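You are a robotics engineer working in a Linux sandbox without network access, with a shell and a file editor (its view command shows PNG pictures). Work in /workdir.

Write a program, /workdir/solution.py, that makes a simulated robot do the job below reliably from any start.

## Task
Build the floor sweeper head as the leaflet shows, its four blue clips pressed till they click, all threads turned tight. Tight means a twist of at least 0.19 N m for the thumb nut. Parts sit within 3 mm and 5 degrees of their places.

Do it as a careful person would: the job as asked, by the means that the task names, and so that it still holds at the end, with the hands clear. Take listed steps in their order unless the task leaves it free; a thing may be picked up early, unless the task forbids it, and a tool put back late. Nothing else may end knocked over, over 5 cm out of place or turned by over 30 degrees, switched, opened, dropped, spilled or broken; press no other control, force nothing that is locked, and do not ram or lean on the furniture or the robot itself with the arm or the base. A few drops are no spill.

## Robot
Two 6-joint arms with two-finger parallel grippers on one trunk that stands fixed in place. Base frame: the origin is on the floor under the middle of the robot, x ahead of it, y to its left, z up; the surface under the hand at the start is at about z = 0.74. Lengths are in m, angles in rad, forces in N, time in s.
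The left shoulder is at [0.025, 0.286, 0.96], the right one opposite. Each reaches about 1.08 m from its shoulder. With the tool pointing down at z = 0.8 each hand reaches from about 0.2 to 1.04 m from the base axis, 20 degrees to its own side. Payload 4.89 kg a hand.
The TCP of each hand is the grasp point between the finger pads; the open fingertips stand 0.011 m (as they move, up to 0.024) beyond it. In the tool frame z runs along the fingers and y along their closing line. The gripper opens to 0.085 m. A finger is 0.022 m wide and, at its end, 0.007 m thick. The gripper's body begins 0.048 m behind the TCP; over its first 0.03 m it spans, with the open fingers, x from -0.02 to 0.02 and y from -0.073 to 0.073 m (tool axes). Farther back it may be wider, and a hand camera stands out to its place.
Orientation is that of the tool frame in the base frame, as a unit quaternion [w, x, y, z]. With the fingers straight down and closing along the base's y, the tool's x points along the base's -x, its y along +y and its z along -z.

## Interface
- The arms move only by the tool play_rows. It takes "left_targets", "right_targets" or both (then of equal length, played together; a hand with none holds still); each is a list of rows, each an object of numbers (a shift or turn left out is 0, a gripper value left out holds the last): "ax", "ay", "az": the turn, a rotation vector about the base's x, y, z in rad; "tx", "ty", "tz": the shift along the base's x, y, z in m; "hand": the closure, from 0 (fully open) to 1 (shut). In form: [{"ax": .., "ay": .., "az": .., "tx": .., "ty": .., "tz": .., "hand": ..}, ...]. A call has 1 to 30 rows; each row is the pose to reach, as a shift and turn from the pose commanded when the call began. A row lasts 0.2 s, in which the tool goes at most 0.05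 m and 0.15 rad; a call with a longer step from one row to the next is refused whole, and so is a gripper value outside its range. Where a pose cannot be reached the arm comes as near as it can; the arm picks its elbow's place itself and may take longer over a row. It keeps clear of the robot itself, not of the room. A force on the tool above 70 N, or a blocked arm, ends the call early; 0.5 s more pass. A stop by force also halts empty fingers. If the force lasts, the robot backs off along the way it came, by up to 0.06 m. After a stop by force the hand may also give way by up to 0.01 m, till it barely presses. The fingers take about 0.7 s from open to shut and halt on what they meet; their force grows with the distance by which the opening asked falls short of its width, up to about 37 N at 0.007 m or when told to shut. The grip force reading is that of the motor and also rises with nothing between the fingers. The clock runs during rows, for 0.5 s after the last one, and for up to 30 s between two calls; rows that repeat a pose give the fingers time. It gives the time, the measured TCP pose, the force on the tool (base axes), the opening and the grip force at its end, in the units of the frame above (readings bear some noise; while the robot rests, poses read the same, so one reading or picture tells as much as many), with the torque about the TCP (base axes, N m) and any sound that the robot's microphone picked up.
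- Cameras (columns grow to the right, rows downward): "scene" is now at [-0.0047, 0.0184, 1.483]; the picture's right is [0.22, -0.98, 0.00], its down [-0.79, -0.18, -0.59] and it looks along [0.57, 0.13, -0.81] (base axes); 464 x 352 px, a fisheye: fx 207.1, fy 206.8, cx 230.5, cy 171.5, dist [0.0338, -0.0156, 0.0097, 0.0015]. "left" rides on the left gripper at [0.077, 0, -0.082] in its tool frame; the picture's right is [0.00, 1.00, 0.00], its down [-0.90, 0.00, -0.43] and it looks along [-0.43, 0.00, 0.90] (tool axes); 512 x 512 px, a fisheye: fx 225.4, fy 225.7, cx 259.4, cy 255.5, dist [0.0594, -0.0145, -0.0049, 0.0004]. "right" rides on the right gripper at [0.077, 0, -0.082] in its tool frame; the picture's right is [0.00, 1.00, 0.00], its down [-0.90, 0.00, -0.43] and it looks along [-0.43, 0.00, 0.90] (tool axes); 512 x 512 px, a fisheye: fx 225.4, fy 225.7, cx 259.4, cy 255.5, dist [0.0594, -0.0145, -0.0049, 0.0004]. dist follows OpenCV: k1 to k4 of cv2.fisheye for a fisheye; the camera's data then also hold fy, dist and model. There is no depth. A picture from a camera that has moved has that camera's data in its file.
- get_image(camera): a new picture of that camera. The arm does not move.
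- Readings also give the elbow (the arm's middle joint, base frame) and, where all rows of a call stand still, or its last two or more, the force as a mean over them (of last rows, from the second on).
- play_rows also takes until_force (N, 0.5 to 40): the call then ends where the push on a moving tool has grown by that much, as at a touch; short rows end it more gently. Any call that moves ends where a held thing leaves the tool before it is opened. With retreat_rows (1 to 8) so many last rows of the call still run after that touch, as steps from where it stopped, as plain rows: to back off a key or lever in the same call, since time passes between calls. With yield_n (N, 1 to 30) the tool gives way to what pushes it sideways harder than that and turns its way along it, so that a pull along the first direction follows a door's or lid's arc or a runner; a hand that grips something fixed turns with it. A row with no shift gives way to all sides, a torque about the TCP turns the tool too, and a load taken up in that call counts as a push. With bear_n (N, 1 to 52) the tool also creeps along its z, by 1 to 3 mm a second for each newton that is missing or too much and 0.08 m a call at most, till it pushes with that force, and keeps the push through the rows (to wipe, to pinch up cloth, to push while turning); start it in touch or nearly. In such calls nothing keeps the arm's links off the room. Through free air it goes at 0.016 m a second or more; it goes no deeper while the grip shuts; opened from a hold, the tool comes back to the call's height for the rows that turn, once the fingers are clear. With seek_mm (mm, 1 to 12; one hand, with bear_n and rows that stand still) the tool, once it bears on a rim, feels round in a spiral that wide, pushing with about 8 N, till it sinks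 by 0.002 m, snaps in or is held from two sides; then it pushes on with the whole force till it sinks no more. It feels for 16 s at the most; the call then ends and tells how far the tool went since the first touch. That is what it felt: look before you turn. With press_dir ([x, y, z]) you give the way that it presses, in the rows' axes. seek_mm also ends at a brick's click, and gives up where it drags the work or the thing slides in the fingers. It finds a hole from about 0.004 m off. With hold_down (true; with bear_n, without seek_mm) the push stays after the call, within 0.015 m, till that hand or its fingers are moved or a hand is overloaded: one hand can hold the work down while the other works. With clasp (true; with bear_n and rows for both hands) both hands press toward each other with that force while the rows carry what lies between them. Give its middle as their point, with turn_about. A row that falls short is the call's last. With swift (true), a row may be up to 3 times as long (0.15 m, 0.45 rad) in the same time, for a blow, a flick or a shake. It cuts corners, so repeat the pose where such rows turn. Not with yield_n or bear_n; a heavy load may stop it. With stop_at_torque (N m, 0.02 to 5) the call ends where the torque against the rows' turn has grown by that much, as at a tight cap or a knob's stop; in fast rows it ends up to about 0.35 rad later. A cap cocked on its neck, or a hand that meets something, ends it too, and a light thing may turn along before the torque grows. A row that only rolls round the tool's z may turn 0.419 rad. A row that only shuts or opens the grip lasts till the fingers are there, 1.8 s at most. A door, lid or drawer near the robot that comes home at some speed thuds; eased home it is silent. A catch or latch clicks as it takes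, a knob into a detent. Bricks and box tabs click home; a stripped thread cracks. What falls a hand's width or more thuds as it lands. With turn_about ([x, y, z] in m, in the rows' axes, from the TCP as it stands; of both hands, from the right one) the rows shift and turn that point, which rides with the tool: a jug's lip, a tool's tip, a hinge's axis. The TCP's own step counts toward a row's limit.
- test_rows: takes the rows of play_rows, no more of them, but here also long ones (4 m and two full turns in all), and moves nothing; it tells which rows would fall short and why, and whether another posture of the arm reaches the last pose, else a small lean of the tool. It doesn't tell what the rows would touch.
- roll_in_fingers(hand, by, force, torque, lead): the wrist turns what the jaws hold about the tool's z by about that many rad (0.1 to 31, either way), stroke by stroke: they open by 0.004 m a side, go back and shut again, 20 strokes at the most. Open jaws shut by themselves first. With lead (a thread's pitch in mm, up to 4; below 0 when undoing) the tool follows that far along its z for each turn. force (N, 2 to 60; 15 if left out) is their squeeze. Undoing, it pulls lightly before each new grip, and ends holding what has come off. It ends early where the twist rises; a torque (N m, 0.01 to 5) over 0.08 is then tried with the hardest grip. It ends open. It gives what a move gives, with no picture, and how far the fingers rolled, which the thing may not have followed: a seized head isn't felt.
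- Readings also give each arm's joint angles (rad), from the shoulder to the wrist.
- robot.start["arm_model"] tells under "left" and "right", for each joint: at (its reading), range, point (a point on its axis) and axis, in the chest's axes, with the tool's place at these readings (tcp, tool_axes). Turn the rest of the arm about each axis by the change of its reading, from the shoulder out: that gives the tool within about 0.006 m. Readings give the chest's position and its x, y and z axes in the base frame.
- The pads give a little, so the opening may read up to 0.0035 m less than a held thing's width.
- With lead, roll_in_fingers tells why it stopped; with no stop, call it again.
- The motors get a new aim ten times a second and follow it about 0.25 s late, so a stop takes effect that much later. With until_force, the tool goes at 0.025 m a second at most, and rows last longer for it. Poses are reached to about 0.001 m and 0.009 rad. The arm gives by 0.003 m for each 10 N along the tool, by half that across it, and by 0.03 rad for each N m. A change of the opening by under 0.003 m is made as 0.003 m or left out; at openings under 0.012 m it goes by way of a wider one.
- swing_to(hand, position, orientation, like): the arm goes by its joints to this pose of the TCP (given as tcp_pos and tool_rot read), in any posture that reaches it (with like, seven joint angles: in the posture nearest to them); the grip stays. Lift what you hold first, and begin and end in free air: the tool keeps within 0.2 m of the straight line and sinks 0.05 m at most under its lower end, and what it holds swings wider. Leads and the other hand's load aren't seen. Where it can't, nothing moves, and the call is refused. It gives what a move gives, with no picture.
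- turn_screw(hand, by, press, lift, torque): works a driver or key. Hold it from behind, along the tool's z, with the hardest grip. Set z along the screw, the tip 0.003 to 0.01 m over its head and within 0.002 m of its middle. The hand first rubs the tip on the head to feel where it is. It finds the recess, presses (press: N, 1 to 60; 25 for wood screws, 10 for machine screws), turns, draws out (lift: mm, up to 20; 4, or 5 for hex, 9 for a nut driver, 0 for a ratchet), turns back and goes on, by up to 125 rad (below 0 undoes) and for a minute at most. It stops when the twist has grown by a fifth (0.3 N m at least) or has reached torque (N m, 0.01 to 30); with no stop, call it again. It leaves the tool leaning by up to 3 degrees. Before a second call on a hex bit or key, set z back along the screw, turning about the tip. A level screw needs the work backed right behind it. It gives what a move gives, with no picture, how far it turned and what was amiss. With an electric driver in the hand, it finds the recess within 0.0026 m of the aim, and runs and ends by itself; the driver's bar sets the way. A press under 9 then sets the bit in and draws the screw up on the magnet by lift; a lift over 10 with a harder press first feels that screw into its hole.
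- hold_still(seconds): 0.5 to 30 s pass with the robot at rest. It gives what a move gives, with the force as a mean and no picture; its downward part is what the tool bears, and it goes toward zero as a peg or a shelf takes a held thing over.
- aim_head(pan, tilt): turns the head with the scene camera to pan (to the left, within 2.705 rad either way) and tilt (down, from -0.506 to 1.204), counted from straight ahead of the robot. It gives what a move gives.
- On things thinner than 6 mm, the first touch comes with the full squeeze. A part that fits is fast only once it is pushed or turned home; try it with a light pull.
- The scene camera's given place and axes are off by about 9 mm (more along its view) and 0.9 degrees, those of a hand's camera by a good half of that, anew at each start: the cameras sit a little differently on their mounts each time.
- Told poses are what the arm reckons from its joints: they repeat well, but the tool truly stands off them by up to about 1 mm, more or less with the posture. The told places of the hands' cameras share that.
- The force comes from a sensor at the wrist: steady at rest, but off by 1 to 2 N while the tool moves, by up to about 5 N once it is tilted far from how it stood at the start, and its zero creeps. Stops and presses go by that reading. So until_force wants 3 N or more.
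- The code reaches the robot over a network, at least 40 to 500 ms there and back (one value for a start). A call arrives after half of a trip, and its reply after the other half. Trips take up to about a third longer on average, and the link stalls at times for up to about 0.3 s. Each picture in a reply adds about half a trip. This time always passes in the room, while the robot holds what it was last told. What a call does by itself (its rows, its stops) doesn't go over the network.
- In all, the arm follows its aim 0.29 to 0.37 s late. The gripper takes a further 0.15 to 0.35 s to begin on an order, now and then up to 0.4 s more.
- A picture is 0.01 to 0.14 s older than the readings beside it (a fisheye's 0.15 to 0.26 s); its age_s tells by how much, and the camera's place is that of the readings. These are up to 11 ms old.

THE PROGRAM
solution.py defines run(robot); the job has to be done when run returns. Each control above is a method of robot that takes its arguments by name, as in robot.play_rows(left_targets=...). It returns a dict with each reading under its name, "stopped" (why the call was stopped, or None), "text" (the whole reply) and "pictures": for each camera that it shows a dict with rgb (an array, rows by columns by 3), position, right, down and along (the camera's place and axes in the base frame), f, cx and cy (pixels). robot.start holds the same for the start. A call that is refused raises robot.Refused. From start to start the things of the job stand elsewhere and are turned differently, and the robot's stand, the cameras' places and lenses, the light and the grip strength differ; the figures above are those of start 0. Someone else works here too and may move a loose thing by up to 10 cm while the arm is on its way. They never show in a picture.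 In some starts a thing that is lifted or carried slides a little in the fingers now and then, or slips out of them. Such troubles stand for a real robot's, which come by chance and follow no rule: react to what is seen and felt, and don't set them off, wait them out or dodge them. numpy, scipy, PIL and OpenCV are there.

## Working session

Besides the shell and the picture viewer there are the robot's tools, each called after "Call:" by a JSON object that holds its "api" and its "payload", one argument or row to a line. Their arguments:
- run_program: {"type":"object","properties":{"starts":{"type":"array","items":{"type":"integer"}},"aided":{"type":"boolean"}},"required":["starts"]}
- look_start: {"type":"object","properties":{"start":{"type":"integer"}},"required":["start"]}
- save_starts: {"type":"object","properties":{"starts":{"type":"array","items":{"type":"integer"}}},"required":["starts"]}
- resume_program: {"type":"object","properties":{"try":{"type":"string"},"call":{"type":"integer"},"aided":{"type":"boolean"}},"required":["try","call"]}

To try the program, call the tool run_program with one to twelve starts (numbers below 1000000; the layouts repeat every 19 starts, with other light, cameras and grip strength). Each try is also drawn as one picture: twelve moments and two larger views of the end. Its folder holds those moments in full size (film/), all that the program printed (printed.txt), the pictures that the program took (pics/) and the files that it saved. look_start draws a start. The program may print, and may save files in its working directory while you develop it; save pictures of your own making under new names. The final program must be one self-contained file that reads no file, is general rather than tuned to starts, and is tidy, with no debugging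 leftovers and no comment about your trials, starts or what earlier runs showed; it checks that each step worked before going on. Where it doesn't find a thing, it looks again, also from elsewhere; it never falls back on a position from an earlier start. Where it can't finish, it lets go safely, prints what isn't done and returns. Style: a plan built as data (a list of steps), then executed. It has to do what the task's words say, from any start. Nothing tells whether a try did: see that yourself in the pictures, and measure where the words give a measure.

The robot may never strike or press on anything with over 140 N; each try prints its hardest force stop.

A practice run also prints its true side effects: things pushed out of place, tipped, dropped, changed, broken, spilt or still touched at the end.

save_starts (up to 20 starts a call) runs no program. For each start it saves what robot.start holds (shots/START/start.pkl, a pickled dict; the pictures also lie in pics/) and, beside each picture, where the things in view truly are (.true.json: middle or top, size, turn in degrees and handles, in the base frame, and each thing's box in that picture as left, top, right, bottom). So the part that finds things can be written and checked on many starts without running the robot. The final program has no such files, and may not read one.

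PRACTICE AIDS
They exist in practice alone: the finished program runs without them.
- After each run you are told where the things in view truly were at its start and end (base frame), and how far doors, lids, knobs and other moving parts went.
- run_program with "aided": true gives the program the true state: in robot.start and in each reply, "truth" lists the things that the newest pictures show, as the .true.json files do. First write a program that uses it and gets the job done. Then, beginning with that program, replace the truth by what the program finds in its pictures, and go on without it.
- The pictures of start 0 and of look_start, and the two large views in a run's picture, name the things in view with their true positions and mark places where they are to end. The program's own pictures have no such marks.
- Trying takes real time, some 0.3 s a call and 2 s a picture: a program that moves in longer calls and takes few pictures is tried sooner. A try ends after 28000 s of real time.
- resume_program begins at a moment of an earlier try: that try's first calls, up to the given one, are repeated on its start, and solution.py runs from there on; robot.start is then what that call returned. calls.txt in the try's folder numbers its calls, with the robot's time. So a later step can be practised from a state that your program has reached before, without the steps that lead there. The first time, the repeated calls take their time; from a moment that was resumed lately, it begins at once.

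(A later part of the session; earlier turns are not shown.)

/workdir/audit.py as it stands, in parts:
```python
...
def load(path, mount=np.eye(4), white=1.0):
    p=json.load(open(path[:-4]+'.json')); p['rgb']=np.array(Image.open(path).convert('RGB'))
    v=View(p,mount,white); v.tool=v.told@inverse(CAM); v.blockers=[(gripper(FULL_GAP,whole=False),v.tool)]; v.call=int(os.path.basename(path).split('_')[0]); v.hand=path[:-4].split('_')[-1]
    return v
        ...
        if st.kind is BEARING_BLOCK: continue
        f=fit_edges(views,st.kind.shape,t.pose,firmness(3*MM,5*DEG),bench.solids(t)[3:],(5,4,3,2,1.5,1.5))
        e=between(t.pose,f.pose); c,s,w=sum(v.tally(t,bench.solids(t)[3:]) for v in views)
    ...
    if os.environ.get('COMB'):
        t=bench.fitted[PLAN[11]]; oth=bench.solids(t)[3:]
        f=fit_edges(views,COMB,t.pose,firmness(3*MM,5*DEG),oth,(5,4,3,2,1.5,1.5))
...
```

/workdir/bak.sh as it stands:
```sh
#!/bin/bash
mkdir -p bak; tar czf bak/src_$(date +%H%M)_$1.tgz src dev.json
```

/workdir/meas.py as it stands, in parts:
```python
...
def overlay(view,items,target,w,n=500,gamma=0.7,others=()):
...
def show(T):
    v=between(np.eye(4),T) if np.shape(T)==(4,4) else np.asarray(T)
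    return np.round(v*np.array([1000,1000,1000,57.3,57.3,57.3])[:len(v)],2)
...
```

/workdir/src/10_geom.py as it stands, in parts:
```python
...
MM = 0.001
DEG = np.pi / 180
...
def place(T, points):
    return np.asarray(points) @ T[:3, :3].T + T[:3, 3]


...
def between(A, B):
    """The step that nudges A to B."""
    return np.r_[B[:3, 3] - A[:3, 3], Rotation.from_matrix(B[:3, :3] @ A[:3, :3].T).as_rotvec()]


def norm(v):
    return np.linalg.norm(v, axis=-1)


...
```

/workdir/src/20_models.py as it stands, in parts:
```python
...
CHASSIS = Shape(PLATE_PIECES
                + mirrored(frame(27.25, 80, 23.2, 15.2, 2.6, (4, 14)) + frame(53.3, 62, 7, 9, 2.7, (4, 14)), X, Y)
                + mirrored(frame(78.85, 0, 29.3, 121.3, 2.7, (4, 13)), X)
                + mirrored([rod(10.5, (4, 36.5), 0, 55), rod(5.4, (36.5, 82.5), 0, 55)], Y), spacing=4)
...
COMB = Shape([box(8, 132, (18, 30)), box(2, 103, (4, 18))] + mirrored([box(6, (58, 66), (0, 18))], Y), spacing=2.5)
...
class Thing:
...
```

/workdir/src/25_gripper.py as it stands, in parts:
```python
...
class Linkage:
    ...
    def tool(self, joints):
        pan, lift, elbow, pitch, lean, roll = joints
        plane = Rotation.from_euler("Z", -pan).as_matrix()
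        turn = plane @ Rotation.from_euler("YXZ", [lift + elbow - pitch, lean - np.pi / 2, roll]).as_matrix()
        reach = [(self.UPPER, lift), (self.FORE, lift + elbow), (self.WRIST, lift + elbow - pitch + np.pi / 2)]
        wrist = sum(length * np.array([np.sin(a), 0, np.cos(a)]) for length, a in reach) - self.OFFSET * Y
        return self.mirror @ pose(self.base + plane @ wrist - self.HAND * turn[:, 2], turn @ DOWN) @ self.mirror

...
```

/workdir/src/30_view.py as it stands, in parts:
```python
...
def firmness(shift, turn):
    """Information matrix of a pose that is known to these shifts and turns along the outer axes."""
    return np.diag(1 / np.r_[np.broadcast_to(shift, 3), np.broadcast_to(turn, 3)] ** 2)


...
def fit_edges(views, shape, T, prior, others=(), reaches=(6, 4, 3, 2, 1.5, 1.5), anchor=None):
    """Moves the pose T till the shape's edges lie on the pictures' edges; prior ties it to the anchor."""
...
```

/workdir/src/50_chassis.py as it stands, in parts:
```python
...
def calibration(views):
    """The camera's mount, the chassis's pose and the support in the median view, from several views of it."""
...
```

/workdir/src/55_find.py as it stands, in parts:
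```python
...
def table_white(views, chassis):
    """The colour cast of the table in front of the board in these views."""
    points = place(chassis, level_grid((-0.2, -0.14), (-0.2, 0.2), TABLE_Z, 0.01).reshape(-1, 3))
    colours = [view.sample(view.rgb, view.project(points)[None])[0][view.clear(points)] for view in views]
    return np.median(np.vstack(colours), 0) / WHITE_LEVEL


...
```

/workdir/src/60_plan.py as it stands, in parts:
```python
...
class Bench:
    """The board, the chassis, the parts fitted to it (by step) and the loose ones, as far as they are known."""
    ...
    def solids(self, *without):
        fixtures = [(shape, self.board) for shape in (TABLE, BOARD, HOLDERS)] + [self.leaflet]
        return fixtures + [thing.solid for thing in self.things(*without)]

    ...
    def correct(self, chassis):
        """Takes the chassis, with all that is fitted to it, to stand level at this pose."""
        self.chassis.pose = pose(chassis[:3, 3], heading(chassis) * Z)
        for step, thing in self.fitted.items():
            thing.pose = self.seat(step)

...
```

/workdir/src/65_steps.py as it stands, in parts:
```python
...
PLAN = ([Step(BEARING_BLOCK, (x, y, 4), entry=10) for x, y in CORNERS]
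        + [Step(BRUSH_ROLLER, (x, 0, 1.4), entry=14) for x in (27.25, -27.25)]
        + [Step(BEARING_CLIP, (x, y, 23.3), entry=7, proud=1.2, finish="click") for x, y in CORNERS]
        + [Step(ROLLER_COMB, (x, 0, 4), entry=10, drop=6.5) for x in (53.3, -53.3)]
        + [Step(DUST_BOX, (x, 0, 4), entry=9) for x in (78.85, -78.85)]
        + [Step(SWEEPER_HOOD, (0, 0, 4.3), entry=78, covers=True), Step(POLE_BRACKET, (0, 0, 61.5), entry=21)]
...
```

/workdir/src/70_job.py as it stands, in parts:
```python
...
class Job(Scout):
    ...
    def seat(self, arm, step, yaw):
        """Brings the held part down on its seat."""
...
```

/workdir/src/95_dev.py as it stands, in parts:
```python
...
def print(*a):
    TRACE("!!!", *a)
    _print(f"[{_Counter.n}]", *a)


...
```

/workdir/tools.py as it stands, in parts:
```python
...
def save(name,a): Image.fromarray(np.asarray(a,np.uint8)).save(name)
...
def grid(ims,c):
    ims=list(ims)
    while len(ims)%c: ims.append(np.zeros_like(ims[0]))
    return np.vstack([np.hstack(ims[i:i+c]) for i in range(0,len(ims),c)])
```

```bash
cd /workdir && ./bak.sh final16 && cp solution.py bak/solution_final16.py && sed -i 's/f=fit_edges(views,st.kind.shape,t.pose,firmness(3\*MM,5\*DEG),bench.solids(t)\[3:\],(5,4,3,2,1.5,1.5))/f=max((fit_edges(views,st.kind.shape,t.pose,firmness(3*MM,5*DEG),bench.solids(t)[3:],rr) for rr in ((5,4,3,2,1.5,1.5),(2,1.5,1.5,1.5))),key=lambda f:f.support)/' audit.py && ./py audit.py 020_start1{08,09,10,11,12,13,14,15}
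```

```text
020_start108 calls [407, 409] hood at 419 chassis 0.39
    roller 1.8mm/0.8d(0.49,1.0)  roller 2.2mm/0.9d(0.39,1.0)  clip 1.2mm/3.9d(0.64,1.0)  clip 2.8mm/2.8d(0.62,0.9)  clip 1.6mm/1.1d(0.55,1.0)  clip 1.5mm/2.8d(0.63,0.9)  comb 1.9mm/4.1d(0.58,1.0)  comb 1.8mm/2.3d(0.58,1.0)  box 0.5mm/0.4d(0.72,1.0)  box 1.1mm/0.4d(0.69,0.9)
020_start109 calls [401, 403] hood at 413 chassis 0.47
    roller 0.9mm/0.5d(0.59,1.0)  roller 0.4mm/1.4d(0.45,1.0)  clip 1.3mm/1.6d(0.66,0.9)  clip 0.9mm/1.6d(0.66,1.0)  clip 0.6mm/2.5d(0.69,1.0)  clip 1.1mm/0.8d(0.62,1.0)  comb 2.2mm/3.0d(0.63,1.0)  comb 0.8mm/0.3d(0.65,1.0)  box 0.6mm/0.6d(0.80,1.0)  box 0.9mm/0.9d(0.73,0.8)
020_start110 calls [410, 412] hood at 423 chassis 0.45
    roller 1.1mm/1.4d(0.53,1.0)  roller 1.5mm/1.3d(0.44,1.0)  clip 1.3mm/1.9d(0.62,0.9)  clip 0.4mm/1.6d(0.62,1.0)  clip 0.3mm/2.3d(0.74,1.0)  clip 0.7mm/1.4d(0.65,1.0)  comb 4.5mm/6.3d(0.68,1.0)  comb 0.5mm/0.3d(0.58,0.9)  box 1.0mm/0.4d(0.79,1.0)  box 1.2mm/0.4d(0.70,0.8)
020_start111 calls [423, 425] hood at 435 chassis 0.35
    roller 0.9mm/1.2d(0.39,1.0)  roller 1.4mm/0.5d(0.30,1.0)  clip 1.0mm/2.8d(0.64,1.0)  clip 0.9mm/1.5d(0.65,0.9)  clip 2.0mm/2.1d(0.54,1.0)  clip 0.9mm/2.5d(0.69,0.9)  comb 0.8mm/0.6d(0.60,1.0)  comb 1.5mm/0.7d(0.61,1.0)  box 1.1mm/1.4d(0.69,1.0)  box 1.4mm/0.9d(0.61,0.9)
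020_start112 calls [400, 402] hood at 414 chassis 0.37
    roller 1.9mm/0.4d(0.45,1.0)  roller 1.7mm/1.5d(0.38,1.0)  clip 1.3mm/1.4d(0.63,1.0)  clip 2.4mm/1.7d(0.63,0.9)  clip 1.4mm/0.6d(0.58,1.0)  clip 1.5mm/2.6d(0.63,0.9)  comb 1.0mm/1.1d(0.59,1.0)  comb 1.1mm/1.0d(0.62,1.0)  box 0.7mm/1.2d(0.71,1.0)  box 1.2mm/0.7d(0.70,0.9)
020_start113 calls [390, 392] hood at 402 chassis 0.49
    roller 1.3mm/1.2d(0.56,0.9)  roller 1.8mm/0.7d(0.46,0.9)  clip 0.9mm/2.1d(0.65,1.0)  clip 0.7mm/2.0d(0.70,0.9)  clip 1.0mm/1.5d(0.61,1.0)  clip 0.8mm/2.1d(0.73,0.9)  comb 0.4mm/0.6d(0.61,1.0)  comb 1.1mm/0.4d(0.63,1.0)  box 0.6mm/0.4d(0.82,1.0)  box 0.4mm/0.5d(0.72,0.9)
020_start114 calls [391, 393] hood at 405 chassis 0.37
    roller 1.6mm/1.1d(0.44,1.0)  roller 1.5mm/0.4d(0.31,1.0)  clip 0.7mm/4.3d(0.61,0.9)  clip 0.7mm/1.7d(0.64,1.0)  clip 0.4mm/1.5d(0.66,1.0)  clip 1.2mm/1.9d(0.63,1.0)  comb 0.9mm/1.9d(0.60,1.0)  comb 1.2mm/0.8d(0.63,1.0)  box 0.6mm/0.5d(0.69,1.0)  box 1.3mm/1.0d(0.69,0.8)
020_start115 calls [406, 408] hood at 417 chassis 0.41
    roller 0.8mm/0.9d(0.47,0.9)  roller 2.5mm/1.5d(0.36,0.9)  clip 1.0mm/1.3d(0.67,1.0)  clip 1.2mm/2.2d(0.62,0.9)  clip 1.4mm/2.6d(0.64,1.0)  clip 0.5mm/2.3d(0.62,0.9)  comb 1.1mm/1.8d(0.58,1.0)  comb 1.1mm/0.9d(0.61,1.0)  box 1.6mm/1.2d(0.67,1.0)  box 0.5mm/0.8d(0.67,0.8)
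```

View /workdir/tmp/a.png

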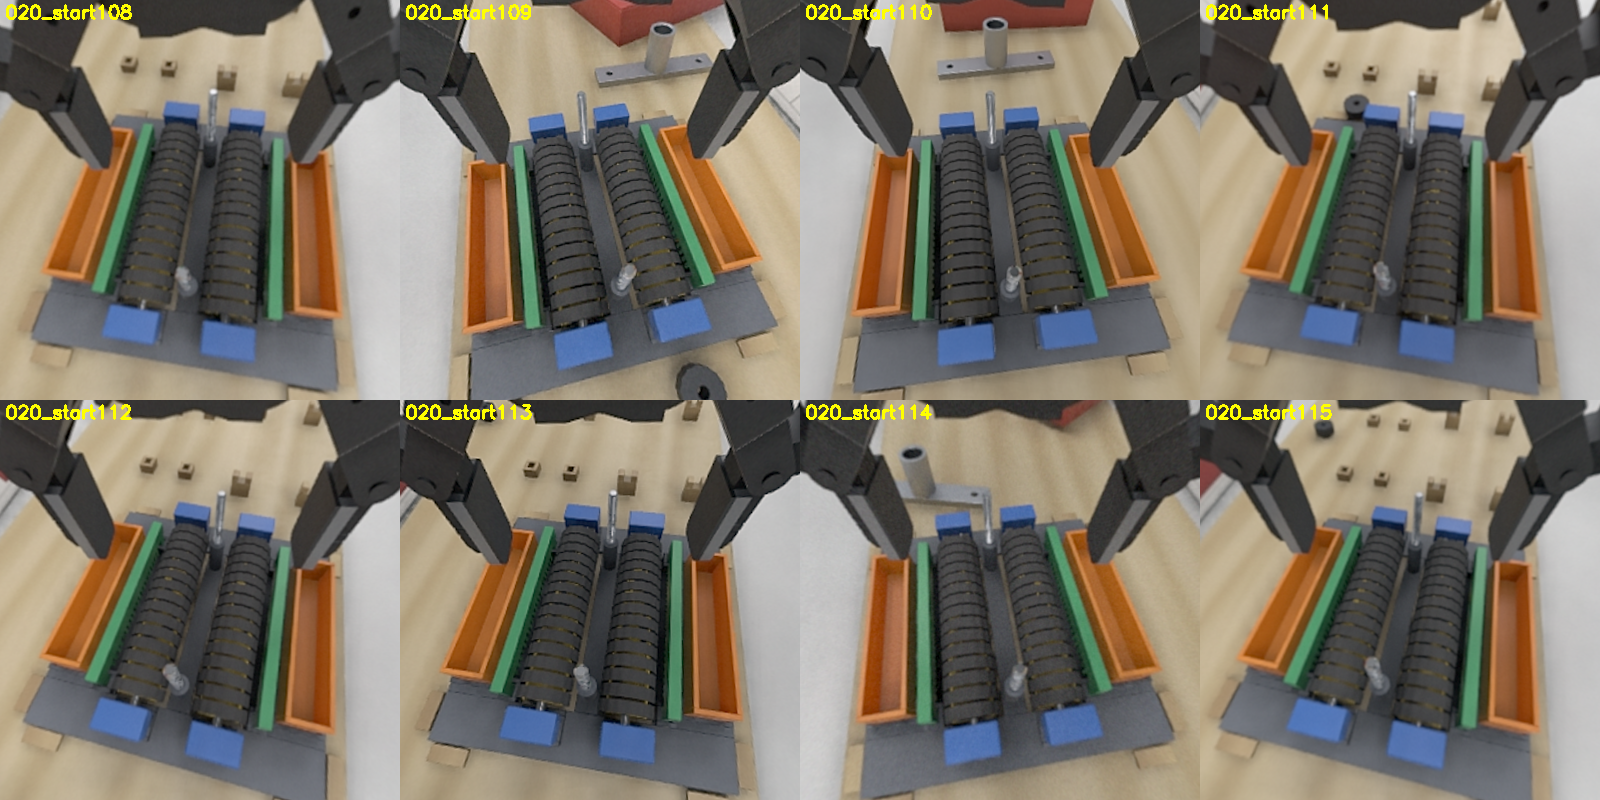

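```bash
cd /workdir && sed -i 's/t=bench.fitted\[PLAN\[11\]\]/t=bench.fitted[PLAN[int(os.environ["COMB"])]]/' audit.py && COMB=10 ./py audit.py 020_start110 && cp tmp/a.png tmp/b.png; ls tmp/*leaf* 2>/dev/null
```

```text
   free [-4.41 -0.2   1.08 -0.27  6.27 -0.2 ] 0.68 top off [-1.1 -0.1  0.9] | from seat, short reach [-2.31 -0.22  0.48 -0.46  2.72 -0.35] 0.56
tmp/leaf0.pkl
tmp/leaf1.pkl
tmp/leaf11.pkl
tmp/leaf13.pkl
tmp/leaf14.pkl
tmp/leaf17.pkl
tmp/leaf3.pkl
tmp/leaf4.pkl
tmp/leaf8.pkl
tmp/leaf9.pkl
```

View /workdir/tmp/b.png

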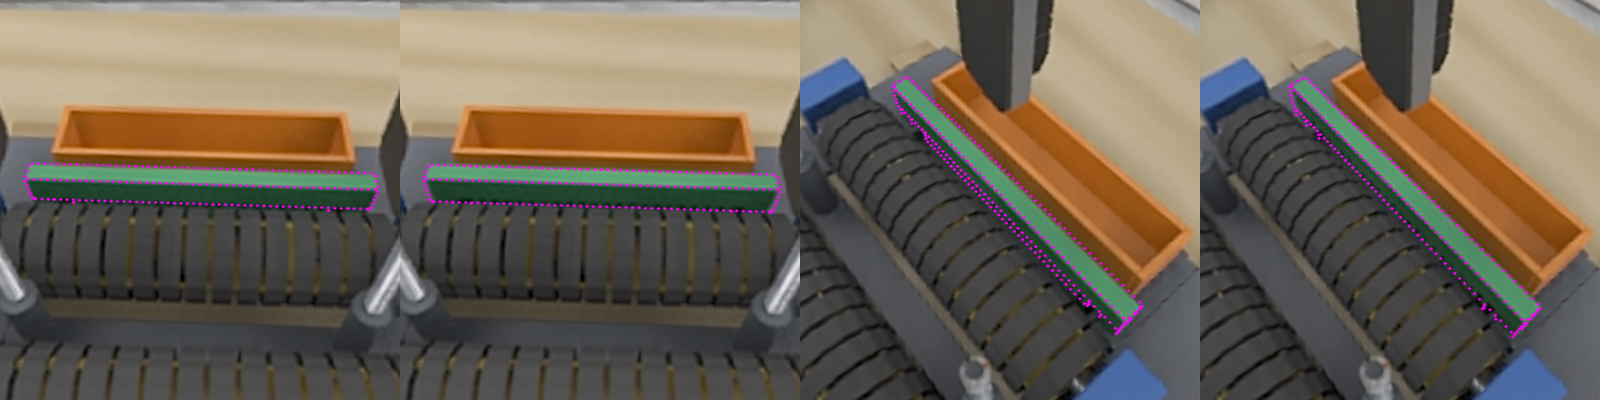

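```bash
cd /workdir && cat > tmp/leafview.py <<'E'
import sys; sys.argv=sys.argv[:1]
src=open('audit.py').read().split("ims=[]")[0]; exec(src)
d='runs/020_start110'
files=sorted((f for f in glob.glob(d+'/pics/*.png') if 'scene' not in f and '/000_' not in f), key=lambda f:int(os.path.basename(f).split('_')[0]))
cal={}
for hand,skip in (('left',1),('right',0)):
    vs=[load(f) for f in [f for f in files if hand in f][skip:skip+5]]
    m,ch,s=calibration(vs); cal[hand]=(m,table_white(vs,ch))
V=[load(f,*cal[f[:-4].split('_')[-1]]) for f in files]
bench=Bench(ch); seat=bench.seat(PLAN[10])
near=[v for v in V if norm(v.tool[:2,3]-seat[:2,3])<0.004 and v.tool[2,3]>0.84]
print([(v.call,v.tool[:3,3].round(3)) for v in near])
views=near[-2:]
for st in PLAN[:11]: bench.fit(st,Thing(st.kind,bench.seat(st)))
fit=fit_edges(views,CHASSIS,ch,firmness((3*MM,3*MM,0.4*MM),(0.1*DEG,0.1*DEG,1*DEG)),[t.solid for t in bench.fitted.values()],(5,4,3,2,1.5,1.5)); bench.correct(fit.pose)
t=bench.fitted[PLAN[10]]; oth=bench.solids(t)[3:]
f=fit_edges(views,COMB,t.pose,firmness(3*MM,5*DEG),oth,(3,2,1.5,1.5)); print(show(between(t.pose,f.pose)),f.support)
ims=[overlay(v,it,t.middle,0.16,400,others=oth) for v in views for it in ([],[(COMB,t.pose)])]
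save('tmp/b.png',grid(ims,4))
E
./py tmp/leafview.py; ls -S tmp/*.png | head -30 | tr '\n' ' '; ls runs | head -5; ls runs/001*/pics | head -60 | tr '\n' ' '
```

```text
[(321, array([0.684, 0.144, 0.894])), (329, array([0.684, 0.143, 0.856])), (331, array([0.684, 0.143, 0.857]))]
[-1.84 -0.91  1.01 -0.24  1.87 -0.09] 0.6595698682826742
tmp/s_bracket.png tmp/s_hood.png tmp/s_clip.png tmp/s_roller.png tmp/s_block.png tmp/s_comb.png tmp/s_nut.png tmp/a.png tmp/b.png tmp/s_box.png 002_start17
003_start17
004_start17
005_start0
005_start1ls: cannot access 'runs/001*/pics': No such file or directory
```

View /workdir/tmp/b.png

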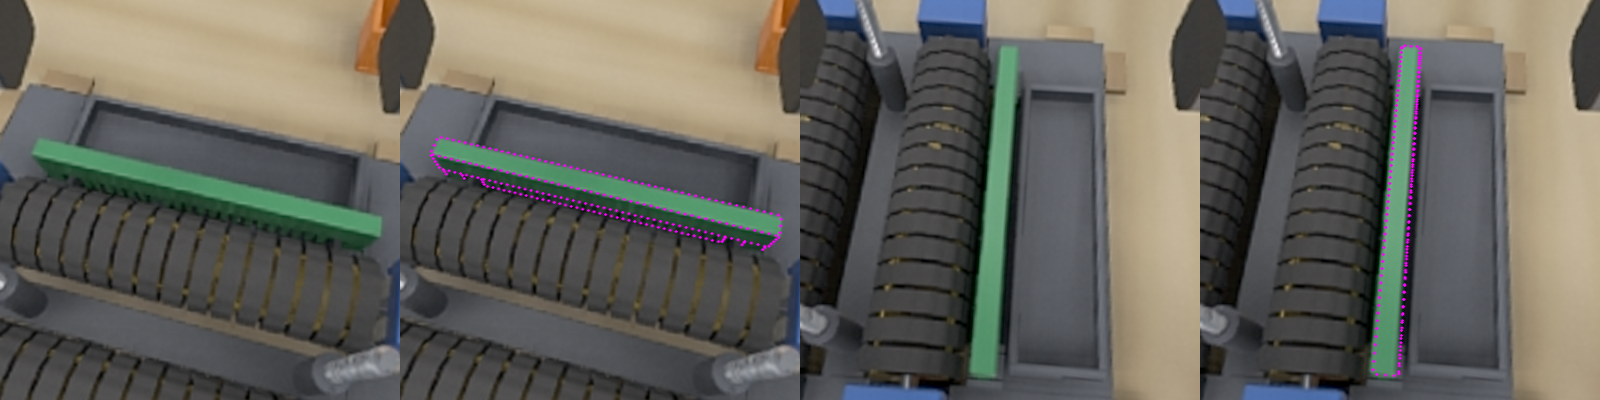

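```bash
cd /workdir && cat > tmp/leaf2.py <<'E'
import sys; sys.argv=sys.argv[:1]
src=open('audit.py').read().split("ims=[]")[0]; exec(src)
def getrun(d):
    files=sorted((f for f in glob.glob(d+'/pics/*.png') if 'scene' not in f and '/000_' not in f), key=lambda f:int(os.path.basename(f).split('_')[0]))
    cal={}
    for hand,skip in (('left',1),('right',0)):
        vs=[load(f) for f in [f for f in files if hand in f][skip:skip+5]]
        m,ch,s=calibration(vs); cal[hand]=(m,table_white(vs,ch))
    return [load(f,*cal[f[:-4].split('_')[-1]]) for f in files],ch
ims=[]
for r in ('020_start110','020_start113'):
    V,ch=getrun('runs/'+r)
    ims+=[overlay(v,[],place(ch,(0,0,0.05)),0.34,400) for v in V[-2:]]
save('tmp/b.png',grid(ims,4))
E
./py tmp/leaf2.py; ls pics | head; ls -d runs/*/ | head -3; find . -name "*leaf*" -not -path "./tmp/*" | head
```

```text
runs/002_start17/
runs/003_start17/
runs/004_start17/
./runs/002_start17/leaf_1_0.pkl
./runs/002_start17/leaf_2_1.pkl
./runs/002_start17/leaf_2_3.pkl
./runs/002_start17/leaf_2_0.pkl
./runs/002_start17/leaf_1_1.pkl
./runs/002_start17/leaf_1_3.pkl
./runs/002_start17/leaf_all.pkl
./runs/002_start17/leaf_1_2.pkl
./runs/002_start17/leaf_0_1.pkl
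./runs/002_start17/leaf_0_2.pkl
```

View /workdir/tmp/b.png

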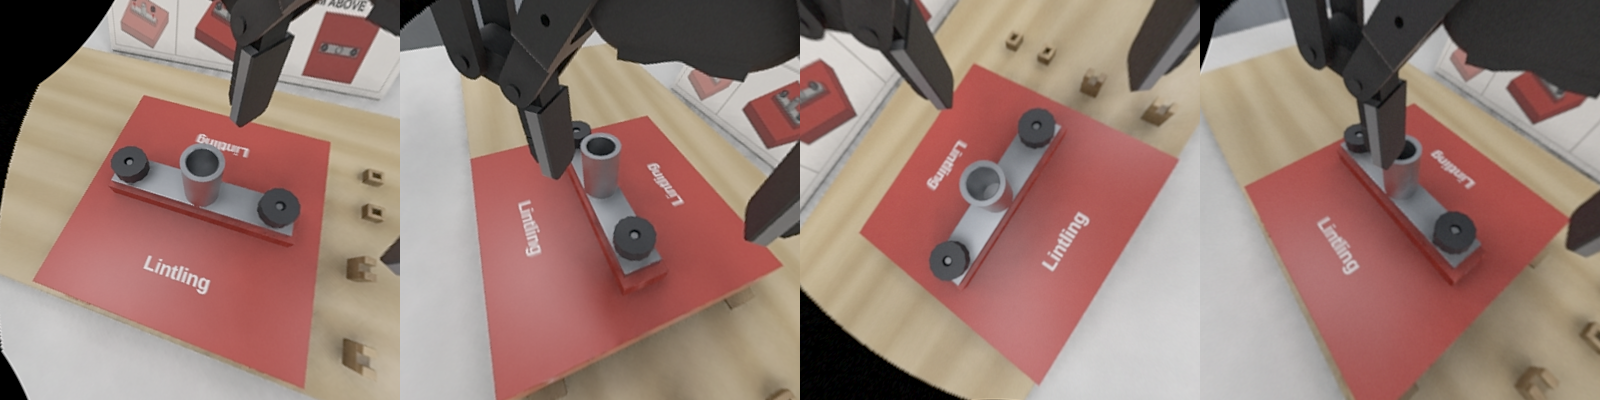

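Call:
{"api": "run_program", "payload": {
  "starts": [116,117,118,1203,2417,3555,4681,5902]
}}

```text
start 116: the program ran to its end; ended at 1438 s after 519 calls; force stops 0; side effects: none; picture: runs/021_start116/film.png
truly, at the start (base frame, m): bearing block middle [0.58, 0.179, 0.763], turned 92.0 degrees; bearing block middle [0.638, 0.278, 0.763], turned 79.0 degrees; bearing block middle [0.488, 0.442, 0.763], turned 170.0 degrees; bearing block middle [0.492, 0.195, 0.763], turned -10.0 degrees; brush roller middle [0.506, -0.191, 0.77], turned -90.0 degrees; roller comb middle [0.607, -0.378, 0.765], turned -163.0 degrees; dust box middle [0.739, 0.114, 0.764], turned -104.0 degrees; brush roller middle [0.576, -0.191, 0.77], turned -90.0 degrees; roller comb middle [0.686, -0.191, 0.765], turned -90.0 degrees; dust box middle [0.746, -0.071, 0.764], turned -90.0 degrees; sweeper hood middle [0.68, 0.423, 0.779], turned -73.0 degrees; pole bracket middle [0.599, 0.237, 0.774], turned -5.0 degrees; bearing clip middle [0.491, -0.35, 0.758], turned -73.0 degrees; bearing clip middle [0.484, -0.415, 0.748], turned -167.0 degrees; bearing clip middle [0.746, -0.173, 0.758], turned 96.0 degrees; bearing clip middle [0.703, -0.345, 0.758], turned 96.0 degrees
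truly, at the end (base frame, m): sweeper hood middle [0.582, 0.044, 0.783], turned -90.0 degrees; pole bracket middle [0.582, 0.044, 0.835], turned -90.0 degrees; thumb nut middle [0.581, 0.099, 0.827], turned -12.0 degrees; thumb nut middle [0.581, -0.011, 0.827], turned 87.0 degrees; motor boot middle [0.445, -0.69, 0.76], turned -90.0 degrees; tank seal middle [0.525, -0.67, 0.746], turned -90.0 degrees; clean tank middle [0.64, -0.665, 0.799], turned -90.0 degrees; motor middle [0.455, -0.775, 0.782], turned -90.0 degrees; tank seal middle [0.525, -0.75, 0.746], turned -90.0 degrees; strainer middle [0.59, -0.75, 0.753], turned -90.0 degrees; impeller middle [0.455, -0.855, 0.748], turned -90.0 degrees
thumb nut at x 0, y 55 mm on the chassis: the right hand fell short of its aim (stopped in row 11 (right hand): the held thing left the tool; the commanded pose is now the measured one).
thumb nut at x 0, y -55 mm on the chassis: the fingers did not close on the thumb nut as they should.
The sweeper head is built.

start 117: the program ran to its end; ended at 1177 s after 448 calls; force stops 0; side effects: none; picture: runs/021_start117/film.png
truly, at the start (base frame, m): bearing block middle [0.475, 0.292, 0.763], turned -25.0 degrees; bearing block middle [0.515, 0.144, 0.763], turned 161.0 degrees; bearing block middle [0.533, 0.181, 0.763], turned -113.0 degrees; bearing block middle [0.532, 0.241, 0.763], turned 170.0 degrees; brush roller middle [0.506, -0.241, 0.77], turned -90.0 degrees; roller comb middle [0.641, -0.241, 0.765], turned -90.0 degrees; dust box middle [0.746, 0.034, 0.764], turned -90.0 degrees; brush roller middle [0.576, -0.241, 0.77], turned -90.0 degrees; roller comb middle [0.686, -0.241, 0.765], turned -90.0 degrees;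 dust box middle [0.799, -0.344, 0.764], turned 37.0 degrees; sweeper hood middle [0.653, 0.391, 0.779], turned 98.0 degrees; pole bracket middle [0.595, 0.192, 0.774], turned 92.0 degrees; bearing clip middle [0.478, -0.437, 0.758], turned 168.0 degrees; bearing clip middle [0.633, -0.405, 0.758], turned -135.0 degrees; bearing clip middle [0.512, -0.386, 0.758], turned 139.0 degrees; bearing clip middle [0.762, -0.238, 0.758], turned 163.0 degrees
truly, at the end (base frame, m): sweeper hood middle [0.581, -0.005, 0.783], turned -90.0 degrees; pole bracket middle [0.581, -0.004, 0.835], turned 90.0 degrees; thumb nut middle [0.581, 0.05, 0.827], turned 18.0 degrees; thumb nut middle [0.58, -0.06, 0.827], turned -19.0 degrees; motor boot middle [0.445, -0.74, 0.76], turned -90.0 degrees; tank seal middle [0.525, -0.72, 0.746], turned -90.0 degrees; clean tank middle [0.64, -0.715, 0.799], turned -90.0 degrees; motor middle [0.455, -0.825, 0.782], turned -90.0 degrees; tank seal middle [0.525, -0.8, 0.746], turned -90.0 degrees; strainer middle [0.59, -0.8, 0.753], turned -90.0 degrees
The sweeper head is built.

start 118: the program ran to its end; ended at 1401 s after 499 calls; force stops 0; side effects: none; picture: runs/021_start118/film.png
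truly, at the start (base frame, m): bearing block middle [0.55, 0.292, 0.763], turned 39.0 degrees; bearing block middle [0.579, 0.397, 0.763], turned 150.0 degrees; bearing block middle [0.602, 0.558, 0.763], turned 43.0 degrees; bearing block middle [0.52, 0.368, 0.763], turned -85.0 degrees; brush roller middle [0.556, -0.091, 0.77], turned -90.0 degrees; roller comb middle [0.691, -0.091, 0.765], turned -90.0 degrees; dust box middle [0.796, 0.184, 0.764], turned -90.0 degrees; brush roller middle [0.626, -0.091, 0.77], turned -90.0 degrees; roller comb middle [0.742, 0.088, 0.768], turned 70.0 degrees; dust box middle [0.796, 0.029, 0.764], turned -90.0 degrees; sweeper hood middle [0.753, 0.508, 0.779], turned 171.0 degrees; pole bracket middle [0.736, 0.319, 0.774], turned 0.0 degrees; bearing clip middle [0.551, -0.259, 0.758], turned 101.0 degrees; bearing clip middle [0.669, -0.275, 0.758], turned 179.0 degrees; bearing clip middle [0.747, 0.016, 0.758], turned -176.0 degrees; bearing clip middle [0.748, -0.293, 0.758], turned 21.0 degrees
truly, at the end (base frame, m): sweeper hood middle [0.63, 0.144, 0.783], turned 90.0 degrees; pole bracket middle [0.63, 0.144, 0.835], turned -90.0 degrees; thumb nut middle [0.63, 0.199, 0.827], turned 50.0 degrees; thumb nut middle [0.63, 0.089, 0.827], turned -147.0 degrees; motor boot middle [0.495, -0.59, 0.76], turned -90.0 degrees; motor middle [0.505, -0.675, 0.782], turned -90.0 degrees; tank seal middle [0.575, -0.57, 0.746], turned -90.0 degrees; tank seal middle [0.575, -0.65, 0.746], turned -90.0 degrees; clean tank middle [0.69, -0.565, 0.799], turned -90.0 degrees; strainer middle [0.64, -0.65, 0.753], turned -90.0 degrees; impeller middle [0.505, -0.755, 0.748], turned -90.0 degrees; filler cap middle [0.715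, -0.65, 0.754], turned -90.0 degrees
The sweeper head is built.

start 1203: the program ran to its end; ended at 1301 s after 450 calls; force stops 0; side effects: none; picture: runs/021_start1203/film.png
truly, at the start (base frame, m): bearing block middle [0.607, 0.148, 0.763], turned 139.0 degrees; bearing block middle [0.547, 0.163, 0.763], turned -2.0 degrees; bearing block middle [0.556, 0.427, 0.763], turned 3.0 degrees; bearing block middle [0.599, 0.362, 0.763], turned 109.0 degrees; brush roller middle [0.556, -0.241, 0.77], turned -90.0 degrees; roller comb middle [0.816, -0.366, 0.763], turned -137.0 degrees; dust box middle [0.768, 0.06, 0.764], turned 77.0 degrees; brush roller middle [0.626, -0.241, 0.77], turned -90.0 degrees; roller comb middle [0.736, -0.241, 0.765], turned -90.0 degrees; dust box middle [0.796, -0.121, 0.764], turned -90.0 degrees; sweeper hood middle [0.769, 0.382, 0.778], turned 140.0 degrees; pole bracket middle [0.736, 0.169, 0.774], turned 0.0 degrees; bearing clip middle [0.639, -0.392, 0.758], turned -141.0 degrees; bearing clip middle [0.865, -0.276, 0.748], turned -149.0 degrees; bearing clip middle [0.577, -0.421, 0.758], turned 102.0 degrees; bearing clip middle [0.588, -0.357, 0.758], turned -158.0 degrees
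truly, at the end (base frame, m): sweeper hood middle [0.631, -0.005, 0.783], turned 90.0 degrees; pole bracket middle [0.631, -0.005, 0.835], turned -91.0 degrees; thumb nut middle [0.63, -0.06, 0.827], turned 60.0 degrees; thumb nut middle [0.631, 0.05, 0.827], turned 113.0 degrees; motor boot middle [0.495, -0.74, 0.76], turned -90.0 degrees; tank seal middle [0.575, -0.72, 0.746], turned -90.0 degrees; clean tank middle [0.69, -0.715, 0.799], turned -90.0 degrees; motor middle [0.505, -0.825, 0.782], turned -90.0 degrees; tank seal middle [0.575, -0.8, 0.746], turned -90.0 degrees; strainer middle [0.64, -0.8, 0.753], turned -90.0 degrees
The sweeper head is built.

start 2417: the program ran to its end; ended at 1379 s after 500 calls; force stops 0; side effects: none; picture: runs/021_start2417/film.png
truly, at the start (base frame, m): bearing block middle [0.55, 0.292, 0.763], turned 39.0 degrees; bearing block middle [0.579, 0.397, 0.763], turned 150.0 degrees; bearing block middle [0.602, 0.558, 0.763], turned 43.0 degrees; bearing block middle [0.52, 0.368, 0.763], turned -85.0 degrees; brush roller middle [0.556, -0.091, 0.77], turned -90.0 degrees; roller comb middle [0.691, -0.091, 0.765], turned -90.0 degrees; dust box middle [0.796, 0.184, 0.764], turned -90.0 degrees; brush roller middle [0.626, -0.091, 0.77], turned -90.0 degrees; roller comb middle [0.742, 0.088, 0.768], turned 70.0 degrees; dust box middle [0.796, 0.029, 0.764], turned -90.0 degrees; sweeper hood middle [0.753, 0.508, 0.779], turned 171.0 degrees; pole bracket middle [0.736, 0.319, 0.774], turned 0.0 degrees; bearing clip middle [0.551, -0.259, 0.758], turned 101.0 degrees; bearing clip middle [0.669, -0.275, 0.758], turned 179.0 degrees; bearing clip middle [0.747, 0.016, 0.758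], turned -176.0 degrees; bearing clip middle [0.748, -0.293, 0.758], turned 21.0 degrees
truly, at the end (base frame, m): sweeper hood middle [0.631, 0.144, 0.783], turned 89.0 degrees; pole bracket middle [0.631, 0.145, 0.835], turned -90.0 degrees; thumb nut middle [0.63, 0.089, 0.827], turned 21.0 degrees; thumb nut middle [0.631, 0.199, 0.827], turned -91.0 degrees; motor boot middle [0.495, -0.59, 0.76], turned -90.0 degrees; motor middle [0.505, -0.675, 0.782], turned -90.0 degrees; tank seal middle [0.575, -0.57, 0.746], turned -90.0 degrees; tank seal middle [0.575, -0.65, 0.746], turned -90.0 degrees; clean tank middle [0.69, -0.565, 0.799], turned -90.0 degrees; strainer middle [0.64, -0.65, 0.753], turned -90.0 degrees; impeller middle [0.505, -0.755, 0.748], turned -90.0 degrees; filler cap middle [0.715, -0.65, 0.754], turned -90.0 degrees
The sweeper head is built.

start 3555: the program ran to its end; ended at 1297 s after 461 calls; force stops 0; side effects: none; picture: runs/021_start3555/film.png
truly, at the start (base frame, m): bearing block middle [0.58, 0.179, 0.763], turned 91.0 degrees; bearing block middle [0.638, 0.278, 0.763], turned 79.0 degrees; bearing block middle [0.488, 0.442, 0.763], turned 170.0 degrees; bearing block middle [0.492, 0.195, 0.763], turned -10.0 degrees; brush roller middle [0.506, -0.191, 0.77], turned -90.0 degrees; roller comb middle [0.607, -0.378, 0.765], turned -164.0 degrees; dust box middle [0.739, 0.114, 0.764], turned -104.0 degrees; brush roller middle [0.576, -0.191, 0.77], turned -90.0 degrees; roller comb middle [0.686, -0.191, 0.765], turned -90.0 degrees; dust box middle [0.746, -0.071, 0.764], turned -90.0 degrees; sweeper hood middle [0.68, 0.423, 0.779], turned -73.0 degrees; pole bracket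 middle [0.599, 0.237, 0.774], turned -5.0 degrees; bearing clip middle [0.491, -0.35, 0.758], turned -73.0 degrees; bearing clip middle [0.484, -0.415, 0.748], turned -167.0 degrees; bearing clip middle [0.746, -0.173, 0.758], turned 96.0 degrees; bearing clip middle [0.703, -0.345, 0.758], turned 96.0 degrees
truly, at the end (base frame, m): sweeper hood middle [0.58, 0.045, 0.783], turned -90.0 degrees; pole bracket middle [0.58, 0.045, 0.835], turned -90.0 degrees; thumb nut middle [0.58, -0.011, 0.827], turned -20.0 degrees; thumb nut middle [0.58, 0.099, 0.827], turned 92.0 degrees; motor boot middle [0.445, -0.69, 0.76], turned -90.0 degrees; tank seal middle [0.525, -0.67, 0.746], turned -90.0 degrees; clean tank middle [0.64, -0.665, 0.799], turned -90.0 degrees; motor middle [0.455, -0.775, 0.782], turned -90.0 degrees; tank seal middle [0.525, -0.75, 0.746], turned -90.0 degrees; strainer middle [0.59, -0.75, 0.753], turned -90.0 degrees; filler cap middle [0.665, -0.75, 0.754], turned -90.0 degrees; impeller middle [0.455, -0.855, 0.748], turned -90.0 degrees
bearing clip at x -27.25, y -80 mm on the chassis: the fingers did not close on the bearing clip as they should.
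The sweeper head is built.

start 4681: the program ran to its end; ended at 1211 s after 451 calls; force stops 0; side effects: none; picture: runs/021_start4681/film.png
truly, at the start (base frame, m): bearing block middle [0.541, 0.459, 0.763], turned 93.0 degrees; bearing block middle [0.566, 0.287, 0.763], turned 18.0 degrees; bearing block middle [0.502, 0.515, 0.763], turned 11.0 degrees; bearing block middle [0.509, 0.396, 0.763], turned -170.0 degrees; brush roller middle [0.506, -0.091, 0.77], turned -90.0 degrees; roller comb middle [0.641, -0.091, 0.765], turned -90.0 degrees; dust box middle [0.746, 0.184, 0.764], turned -90.0 degrees; brush roller middle [0.576, -0.091, 0.77], turned -90.0 degrees; roller comb middle [0.711, -0.041, 0.765], turned -177.0 degrees; dust box middle [0.746, 0.029, 0.764], turned -90.0 degrees; sweeper hood middle [0.7, 0.539, 0.779], turned -19.0 degrees; pole bracket middle [0.686, 0.319, 0.774], turned 0.0 degrees; bearing clip middle [0.531, -0.269, 0.758], turned 178.0 degrees; bearing clip middle [0.635, -0.173, 0.758], turned -121.0 degrees; bearing clip middle [0.472, -0.24, 0.758], turned 150.0 degrees; bearing clip middle [0.791, -0.2, 0.758], turned -80.0 degrees
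truly, at the end (base frame, m): sweeper hood middle [0.581, 0.146, 0.783], turned -90.0 degrees; pole bracket middle [0.58, 0.144, 0.835], turned -90.0 degrees; thumb nut middle [0.58, 0.2, 0.827], turned -142.0 degrees; thumb nut middle [0.58, 0.09, 0.827], turned 82.0 degrees; motor boot middle [0.445, -0.59, 0.76], turned -90.0 degrees; tank seal middle [0.525, -0.57, 0.746], turned -90.0 degrees; motor middle [0.455, -0.675, 0.782], turned -90.0 degrees; clean tank middle [0.64, -0.565, 0.799], turned -90.0 degrees; tank seal middle [0.525, -0.65, 0.746], turned -90.0 degrees; strainer middle [0.59, -0.65, 0.753], turned -90.0 degrees; impeller middle [0.455, -0.755, 0.748], turned -90.0 degrees; filler cap middle [0.665, -0.65, 0.754], turned -90.0 degrees
The sweeper head is built.

start 5902: the program ran to its end; ended at 1272 s after 471 calls; force stops 0; side effects: none; picture: runs/021_start5902/film.png
truly, at the start (base frame, m): bearing block middle [0.571, 0.294, 0.763], turned -25.0 degrees; bearing block middle [0.589, 0.337, 0.763], turned -167.0 degrees; bearing block middle [0.525, 0.311, 0.763], turned 170.0 degrees; bearing block middle [0.545, 0.55, 0.763], turned 138.0 degrees; brush roller middle [0.556, -0.091, 0.77], turned -90.0 degrees; roller comb middle [0.864, -0.227, 0.76], turned 112.0 degrees; dust box middle [0.796, 0.184, 0.764], turned -90.0 degrees; brush roller middle [0.626, -0.091, 0.77], turned -90.0 degrees; roller comb middle [0.676, -0.266, 0.765], turned 176.0 degrees; dust box middle [0.796, 0.029, 0.764], turned -90.0 degrees; sweeper hood middle [0.725, 0.509, 0.779], turned 71.0 degrees; pole bracket middle [0.686, 0.328, 0.774], turned 162.0 degrees; bearing clip middle [0.529, -0.293, 0.758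], turned 46.0 degrees; bearing clip middle [0.776, -0.253, 0.758], turned 55.0 degrees; bearing clip middle [0.713, -0.068, 0.758], turned 113.0 degrees; bearing clip middle [0.727, -0.177, 0.758], turned 105.0 degrees
truly, at the end (base frame, m): sweeper hood middle [0.63, 0.144, 0.783], turned -90.0 degrees; pole bracket middle [0.63, 0.145, 0.835], turned 90.0 degrees; thumb nut middle [0.631, 0.089, 0.827], turned 105.0 degrees; thumb nut middle [0.63, 0.199, 0.827], turned -33.0 degrees; motor boot middle [0.495, -0.59, 0.76], turned -90.0 degrees; motor middle [0.505, -0.675, 0.782], turned -90.0 degrees; tank seal middle [0.575, -0.57, 0.746], turned -90.0 degrees; tank seal middle [0.575, -0.65, 0.746], turned -90.0 degrees; clean tank middle [0.69, -0.565, 0.799], turned -90.0 degrees; strainer middle [0.64, -0.65, 0.753], turned -90.0 degrees; impeller middle [0.505, -0.755, 0.748], turned -90.0 degrees; filler cap middle [0.715, -0.65, 0.754], turned -90.0 degrees
bearing clip at x 27.25, y -80 mm on the chassis: the fingers did not close on the bearing clip as they should.
The sweeper head is built.
```

```bash
cd /workdir && ./py audit.py 021_start{116,117,118,1203,2417,3555,4681,5902}; for r in runs/019_* runs/02[01]_*; do cmp -s $r/solution.py solution.py || echo "differs $r"; done; echo slips: $(cat runs/019_*/printed.txt runs/02[01]_*/printed.txt | grep -c "left the tool") in $(grep -l "left the tool" runs/019_*/printed.txt runs/02[01]_*/printed.txt | wc -l) tries; echo missed: $(cat runs/019_*/printed.txt runs/02[01]_*/printed.txt | grep -c "did not close") in $(grep -l "did not close" runs/019_*/printed.txt runs/02[01]_*/printed.txt | wc -l) tries; cat runs/019_*/printed.txt runs/02[01]_*/printed.txt | grep -v "left the tool\|did not close" | sort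 | uniq -c
```

```text
021_start116 calls [392, 394] hood at 404 chassis 0.38
    roller 1.1mm/1.2d(0.47,1.0)  roller 1.8mm/0.9d(0.32,1.0)  clip 1.3mm/3.2d(0.64,1.0)  clip 2.0mm/4.2d(0.68,0.9)  clip 2.0mm/2.2d(0.60,1.0)  clip 1.0mm/2.1d(0.66,0.9)  comb 0.2mm/0.5d(0.58,1.0)  comb 0.7mm/0.5d(0.62,1.0)  box 0.7mm/0.7d(0.74,1.0)  box 0.5mm/0.6d(0.67,0.9)
021_start117 calls [390, 392] hood at 403 chassis 0.36
    roller 1.2mm/0.7d(0.46,1.0)  roller 2.6mm/1.7d(0.29,1.0)  clip 1.2mm/0.9d(0.64,1.0)  clip 1.9mm/2.7d(0.63,0.9)  clip 2.0mm/1.9d(0.56,1.0)  clip 0.8mm/1.8d(0.64,0.9)  comb 1.1mm/1.9d(0.58,1.0)  comb 0.7mm/0.4d(0.60,1.0)  box 0.7mm/1.0d(0.66,1.0)  box 0.5mm/0.5d(0.64,0.9)
021_start118 calls [444, 446] hood at 456 chassis 0.45
    roller 1.4mm/0.6d(0.54,1.0)  roller 1.3mm/1.3d(0.40,1.0)  clip 0.7mm/1.8d(0.67,0.9)  clip 0.9mm/1.6d(0.67,1.0)  clip 0.7mm/1.5d(0.71,0.9)  clip 1.5mm/2.1d(0.67,1.0)  comb 0.8mm/0.5d(0.61,1.0)  comb 1.1mm/1.1d(0.63,1.0)  box 0.6mm/0.3d(0.77,1.0)  box 1.2mm/0.6d(0.73,0.9)
021_start1203 calls [393, 395] hood at 406 chassis 0.47
    roller 2.1mm/1.5d(0.50,1.0)  roller 1.6mm/0.7d(0.44,1.0)  clip 0.6mm/1.7d(0.62,0.9)  clip 1.5mm/5.5d(0.62,1.0)  clip 0.8mm/1.9d(0.69,0.9)  clip 1.2mm/0.7d(0.63,1.0)  comb 0.9mm/0.3d(0.58,1.0)  comb 1.2mm/0.9d(0.58,1.0)  box 1.1mm/0.6d(0.79,1.0)  box 1.7mm/1.0d(0.71,0.9)
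021_start2417 calls [443, 446] hood at 456 chassis 0.42
    roller 1.6mm/0.2d(0.49,1.0)  roller 0.8mm/1.3d(0.41,1.0)  clip 1.5mm/3.4d(0.66,0.9)  clip 1.0mm/2.9d(0.67,1.0)  clip 0.5mm/2.1d(0.71,1.0)  clip 1.2mm/2.3d(0.67,1.0)  comb 0.6mm/0.9d(0.64,1.0)  comb 0.7mm/0.5d(0.64,1.0)  box 0.9mm/0.6d(0.80,1.0)  box 0.9mm/1.2d(0.71,0.7)
021_start3555 calls [405, 407] hood at 417 chassis 0.41
    roller 0.6mm/0.3d(0.54,1.0)  roller 0.7mm/2.0d(0.37,1.0)  clip 0.4mm/0.7d(0.68,1.0)  clip 0.7mm/1.8d(0.68,0.9)  clip 0.5mm/1.0d(0.65,1.0)  clip 0.4mm/2.6d(0.69,1.0)  comb 1.0mm/0.9d(0.63,1.0)  comb 0.3mm/0.7d(0.59,1.0)  box 0.9mm/1.2d(0.73,1.0)  box 0.4mm/0.1d(0.70,0.9)
021_start4681 calls [390, 392] hood at 402 chassis 0.41
    roller 1.4mm/0.8d(0.46,1.0)  roller 1.7mm/1.4d(0.40,1.0)  clip 0.7mm/0.5d(0.61,1.0)  clip 0.6mm/2.0d(0.65,0.9)  clip 1.4mm/2.4d(0.60,1.0)  clip 0.3mm/2.1d(0.69,0.9)  comb 0.8mm/0.8d(0.58,1.0)  comb 0.6mm/0.9d(0.63,1.0)  box 0.7mm/1.1d(0.78,1.0)  box 0.3mm/0.3d(0.71,0.9)
021_start5902 calls [408, 410] hood at 422 chassis 0.37
    roller 2.6mm/0.9d(0.41,1.0)  roller 3.0mm/2.5d(0.31,1.0)  clip 1.1mm/4.5d(0.60,0.9)  clip 0.9mm/1.7d(0.59,1.0)  clip 0.6mm/1.9d(0.67,0.9)  clip 1.8mm/3.1d(0.58,1.0)  comb 1.2mm/1.5d(0.58,1.0)  comb 1.3mm/0.9d(0.61,1.0)  box 1.1mm/1.6d(0.67,1.0)  box 1.1mm/1.1d(0.68,0.9)
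slips: 10 in 6 tries
missed: 8 in 8 tries
     24 The sweeper head is built.
      1 roller comb at x -53.3, y 0 mm on the chassis: the roller comb met something above its seat.
```

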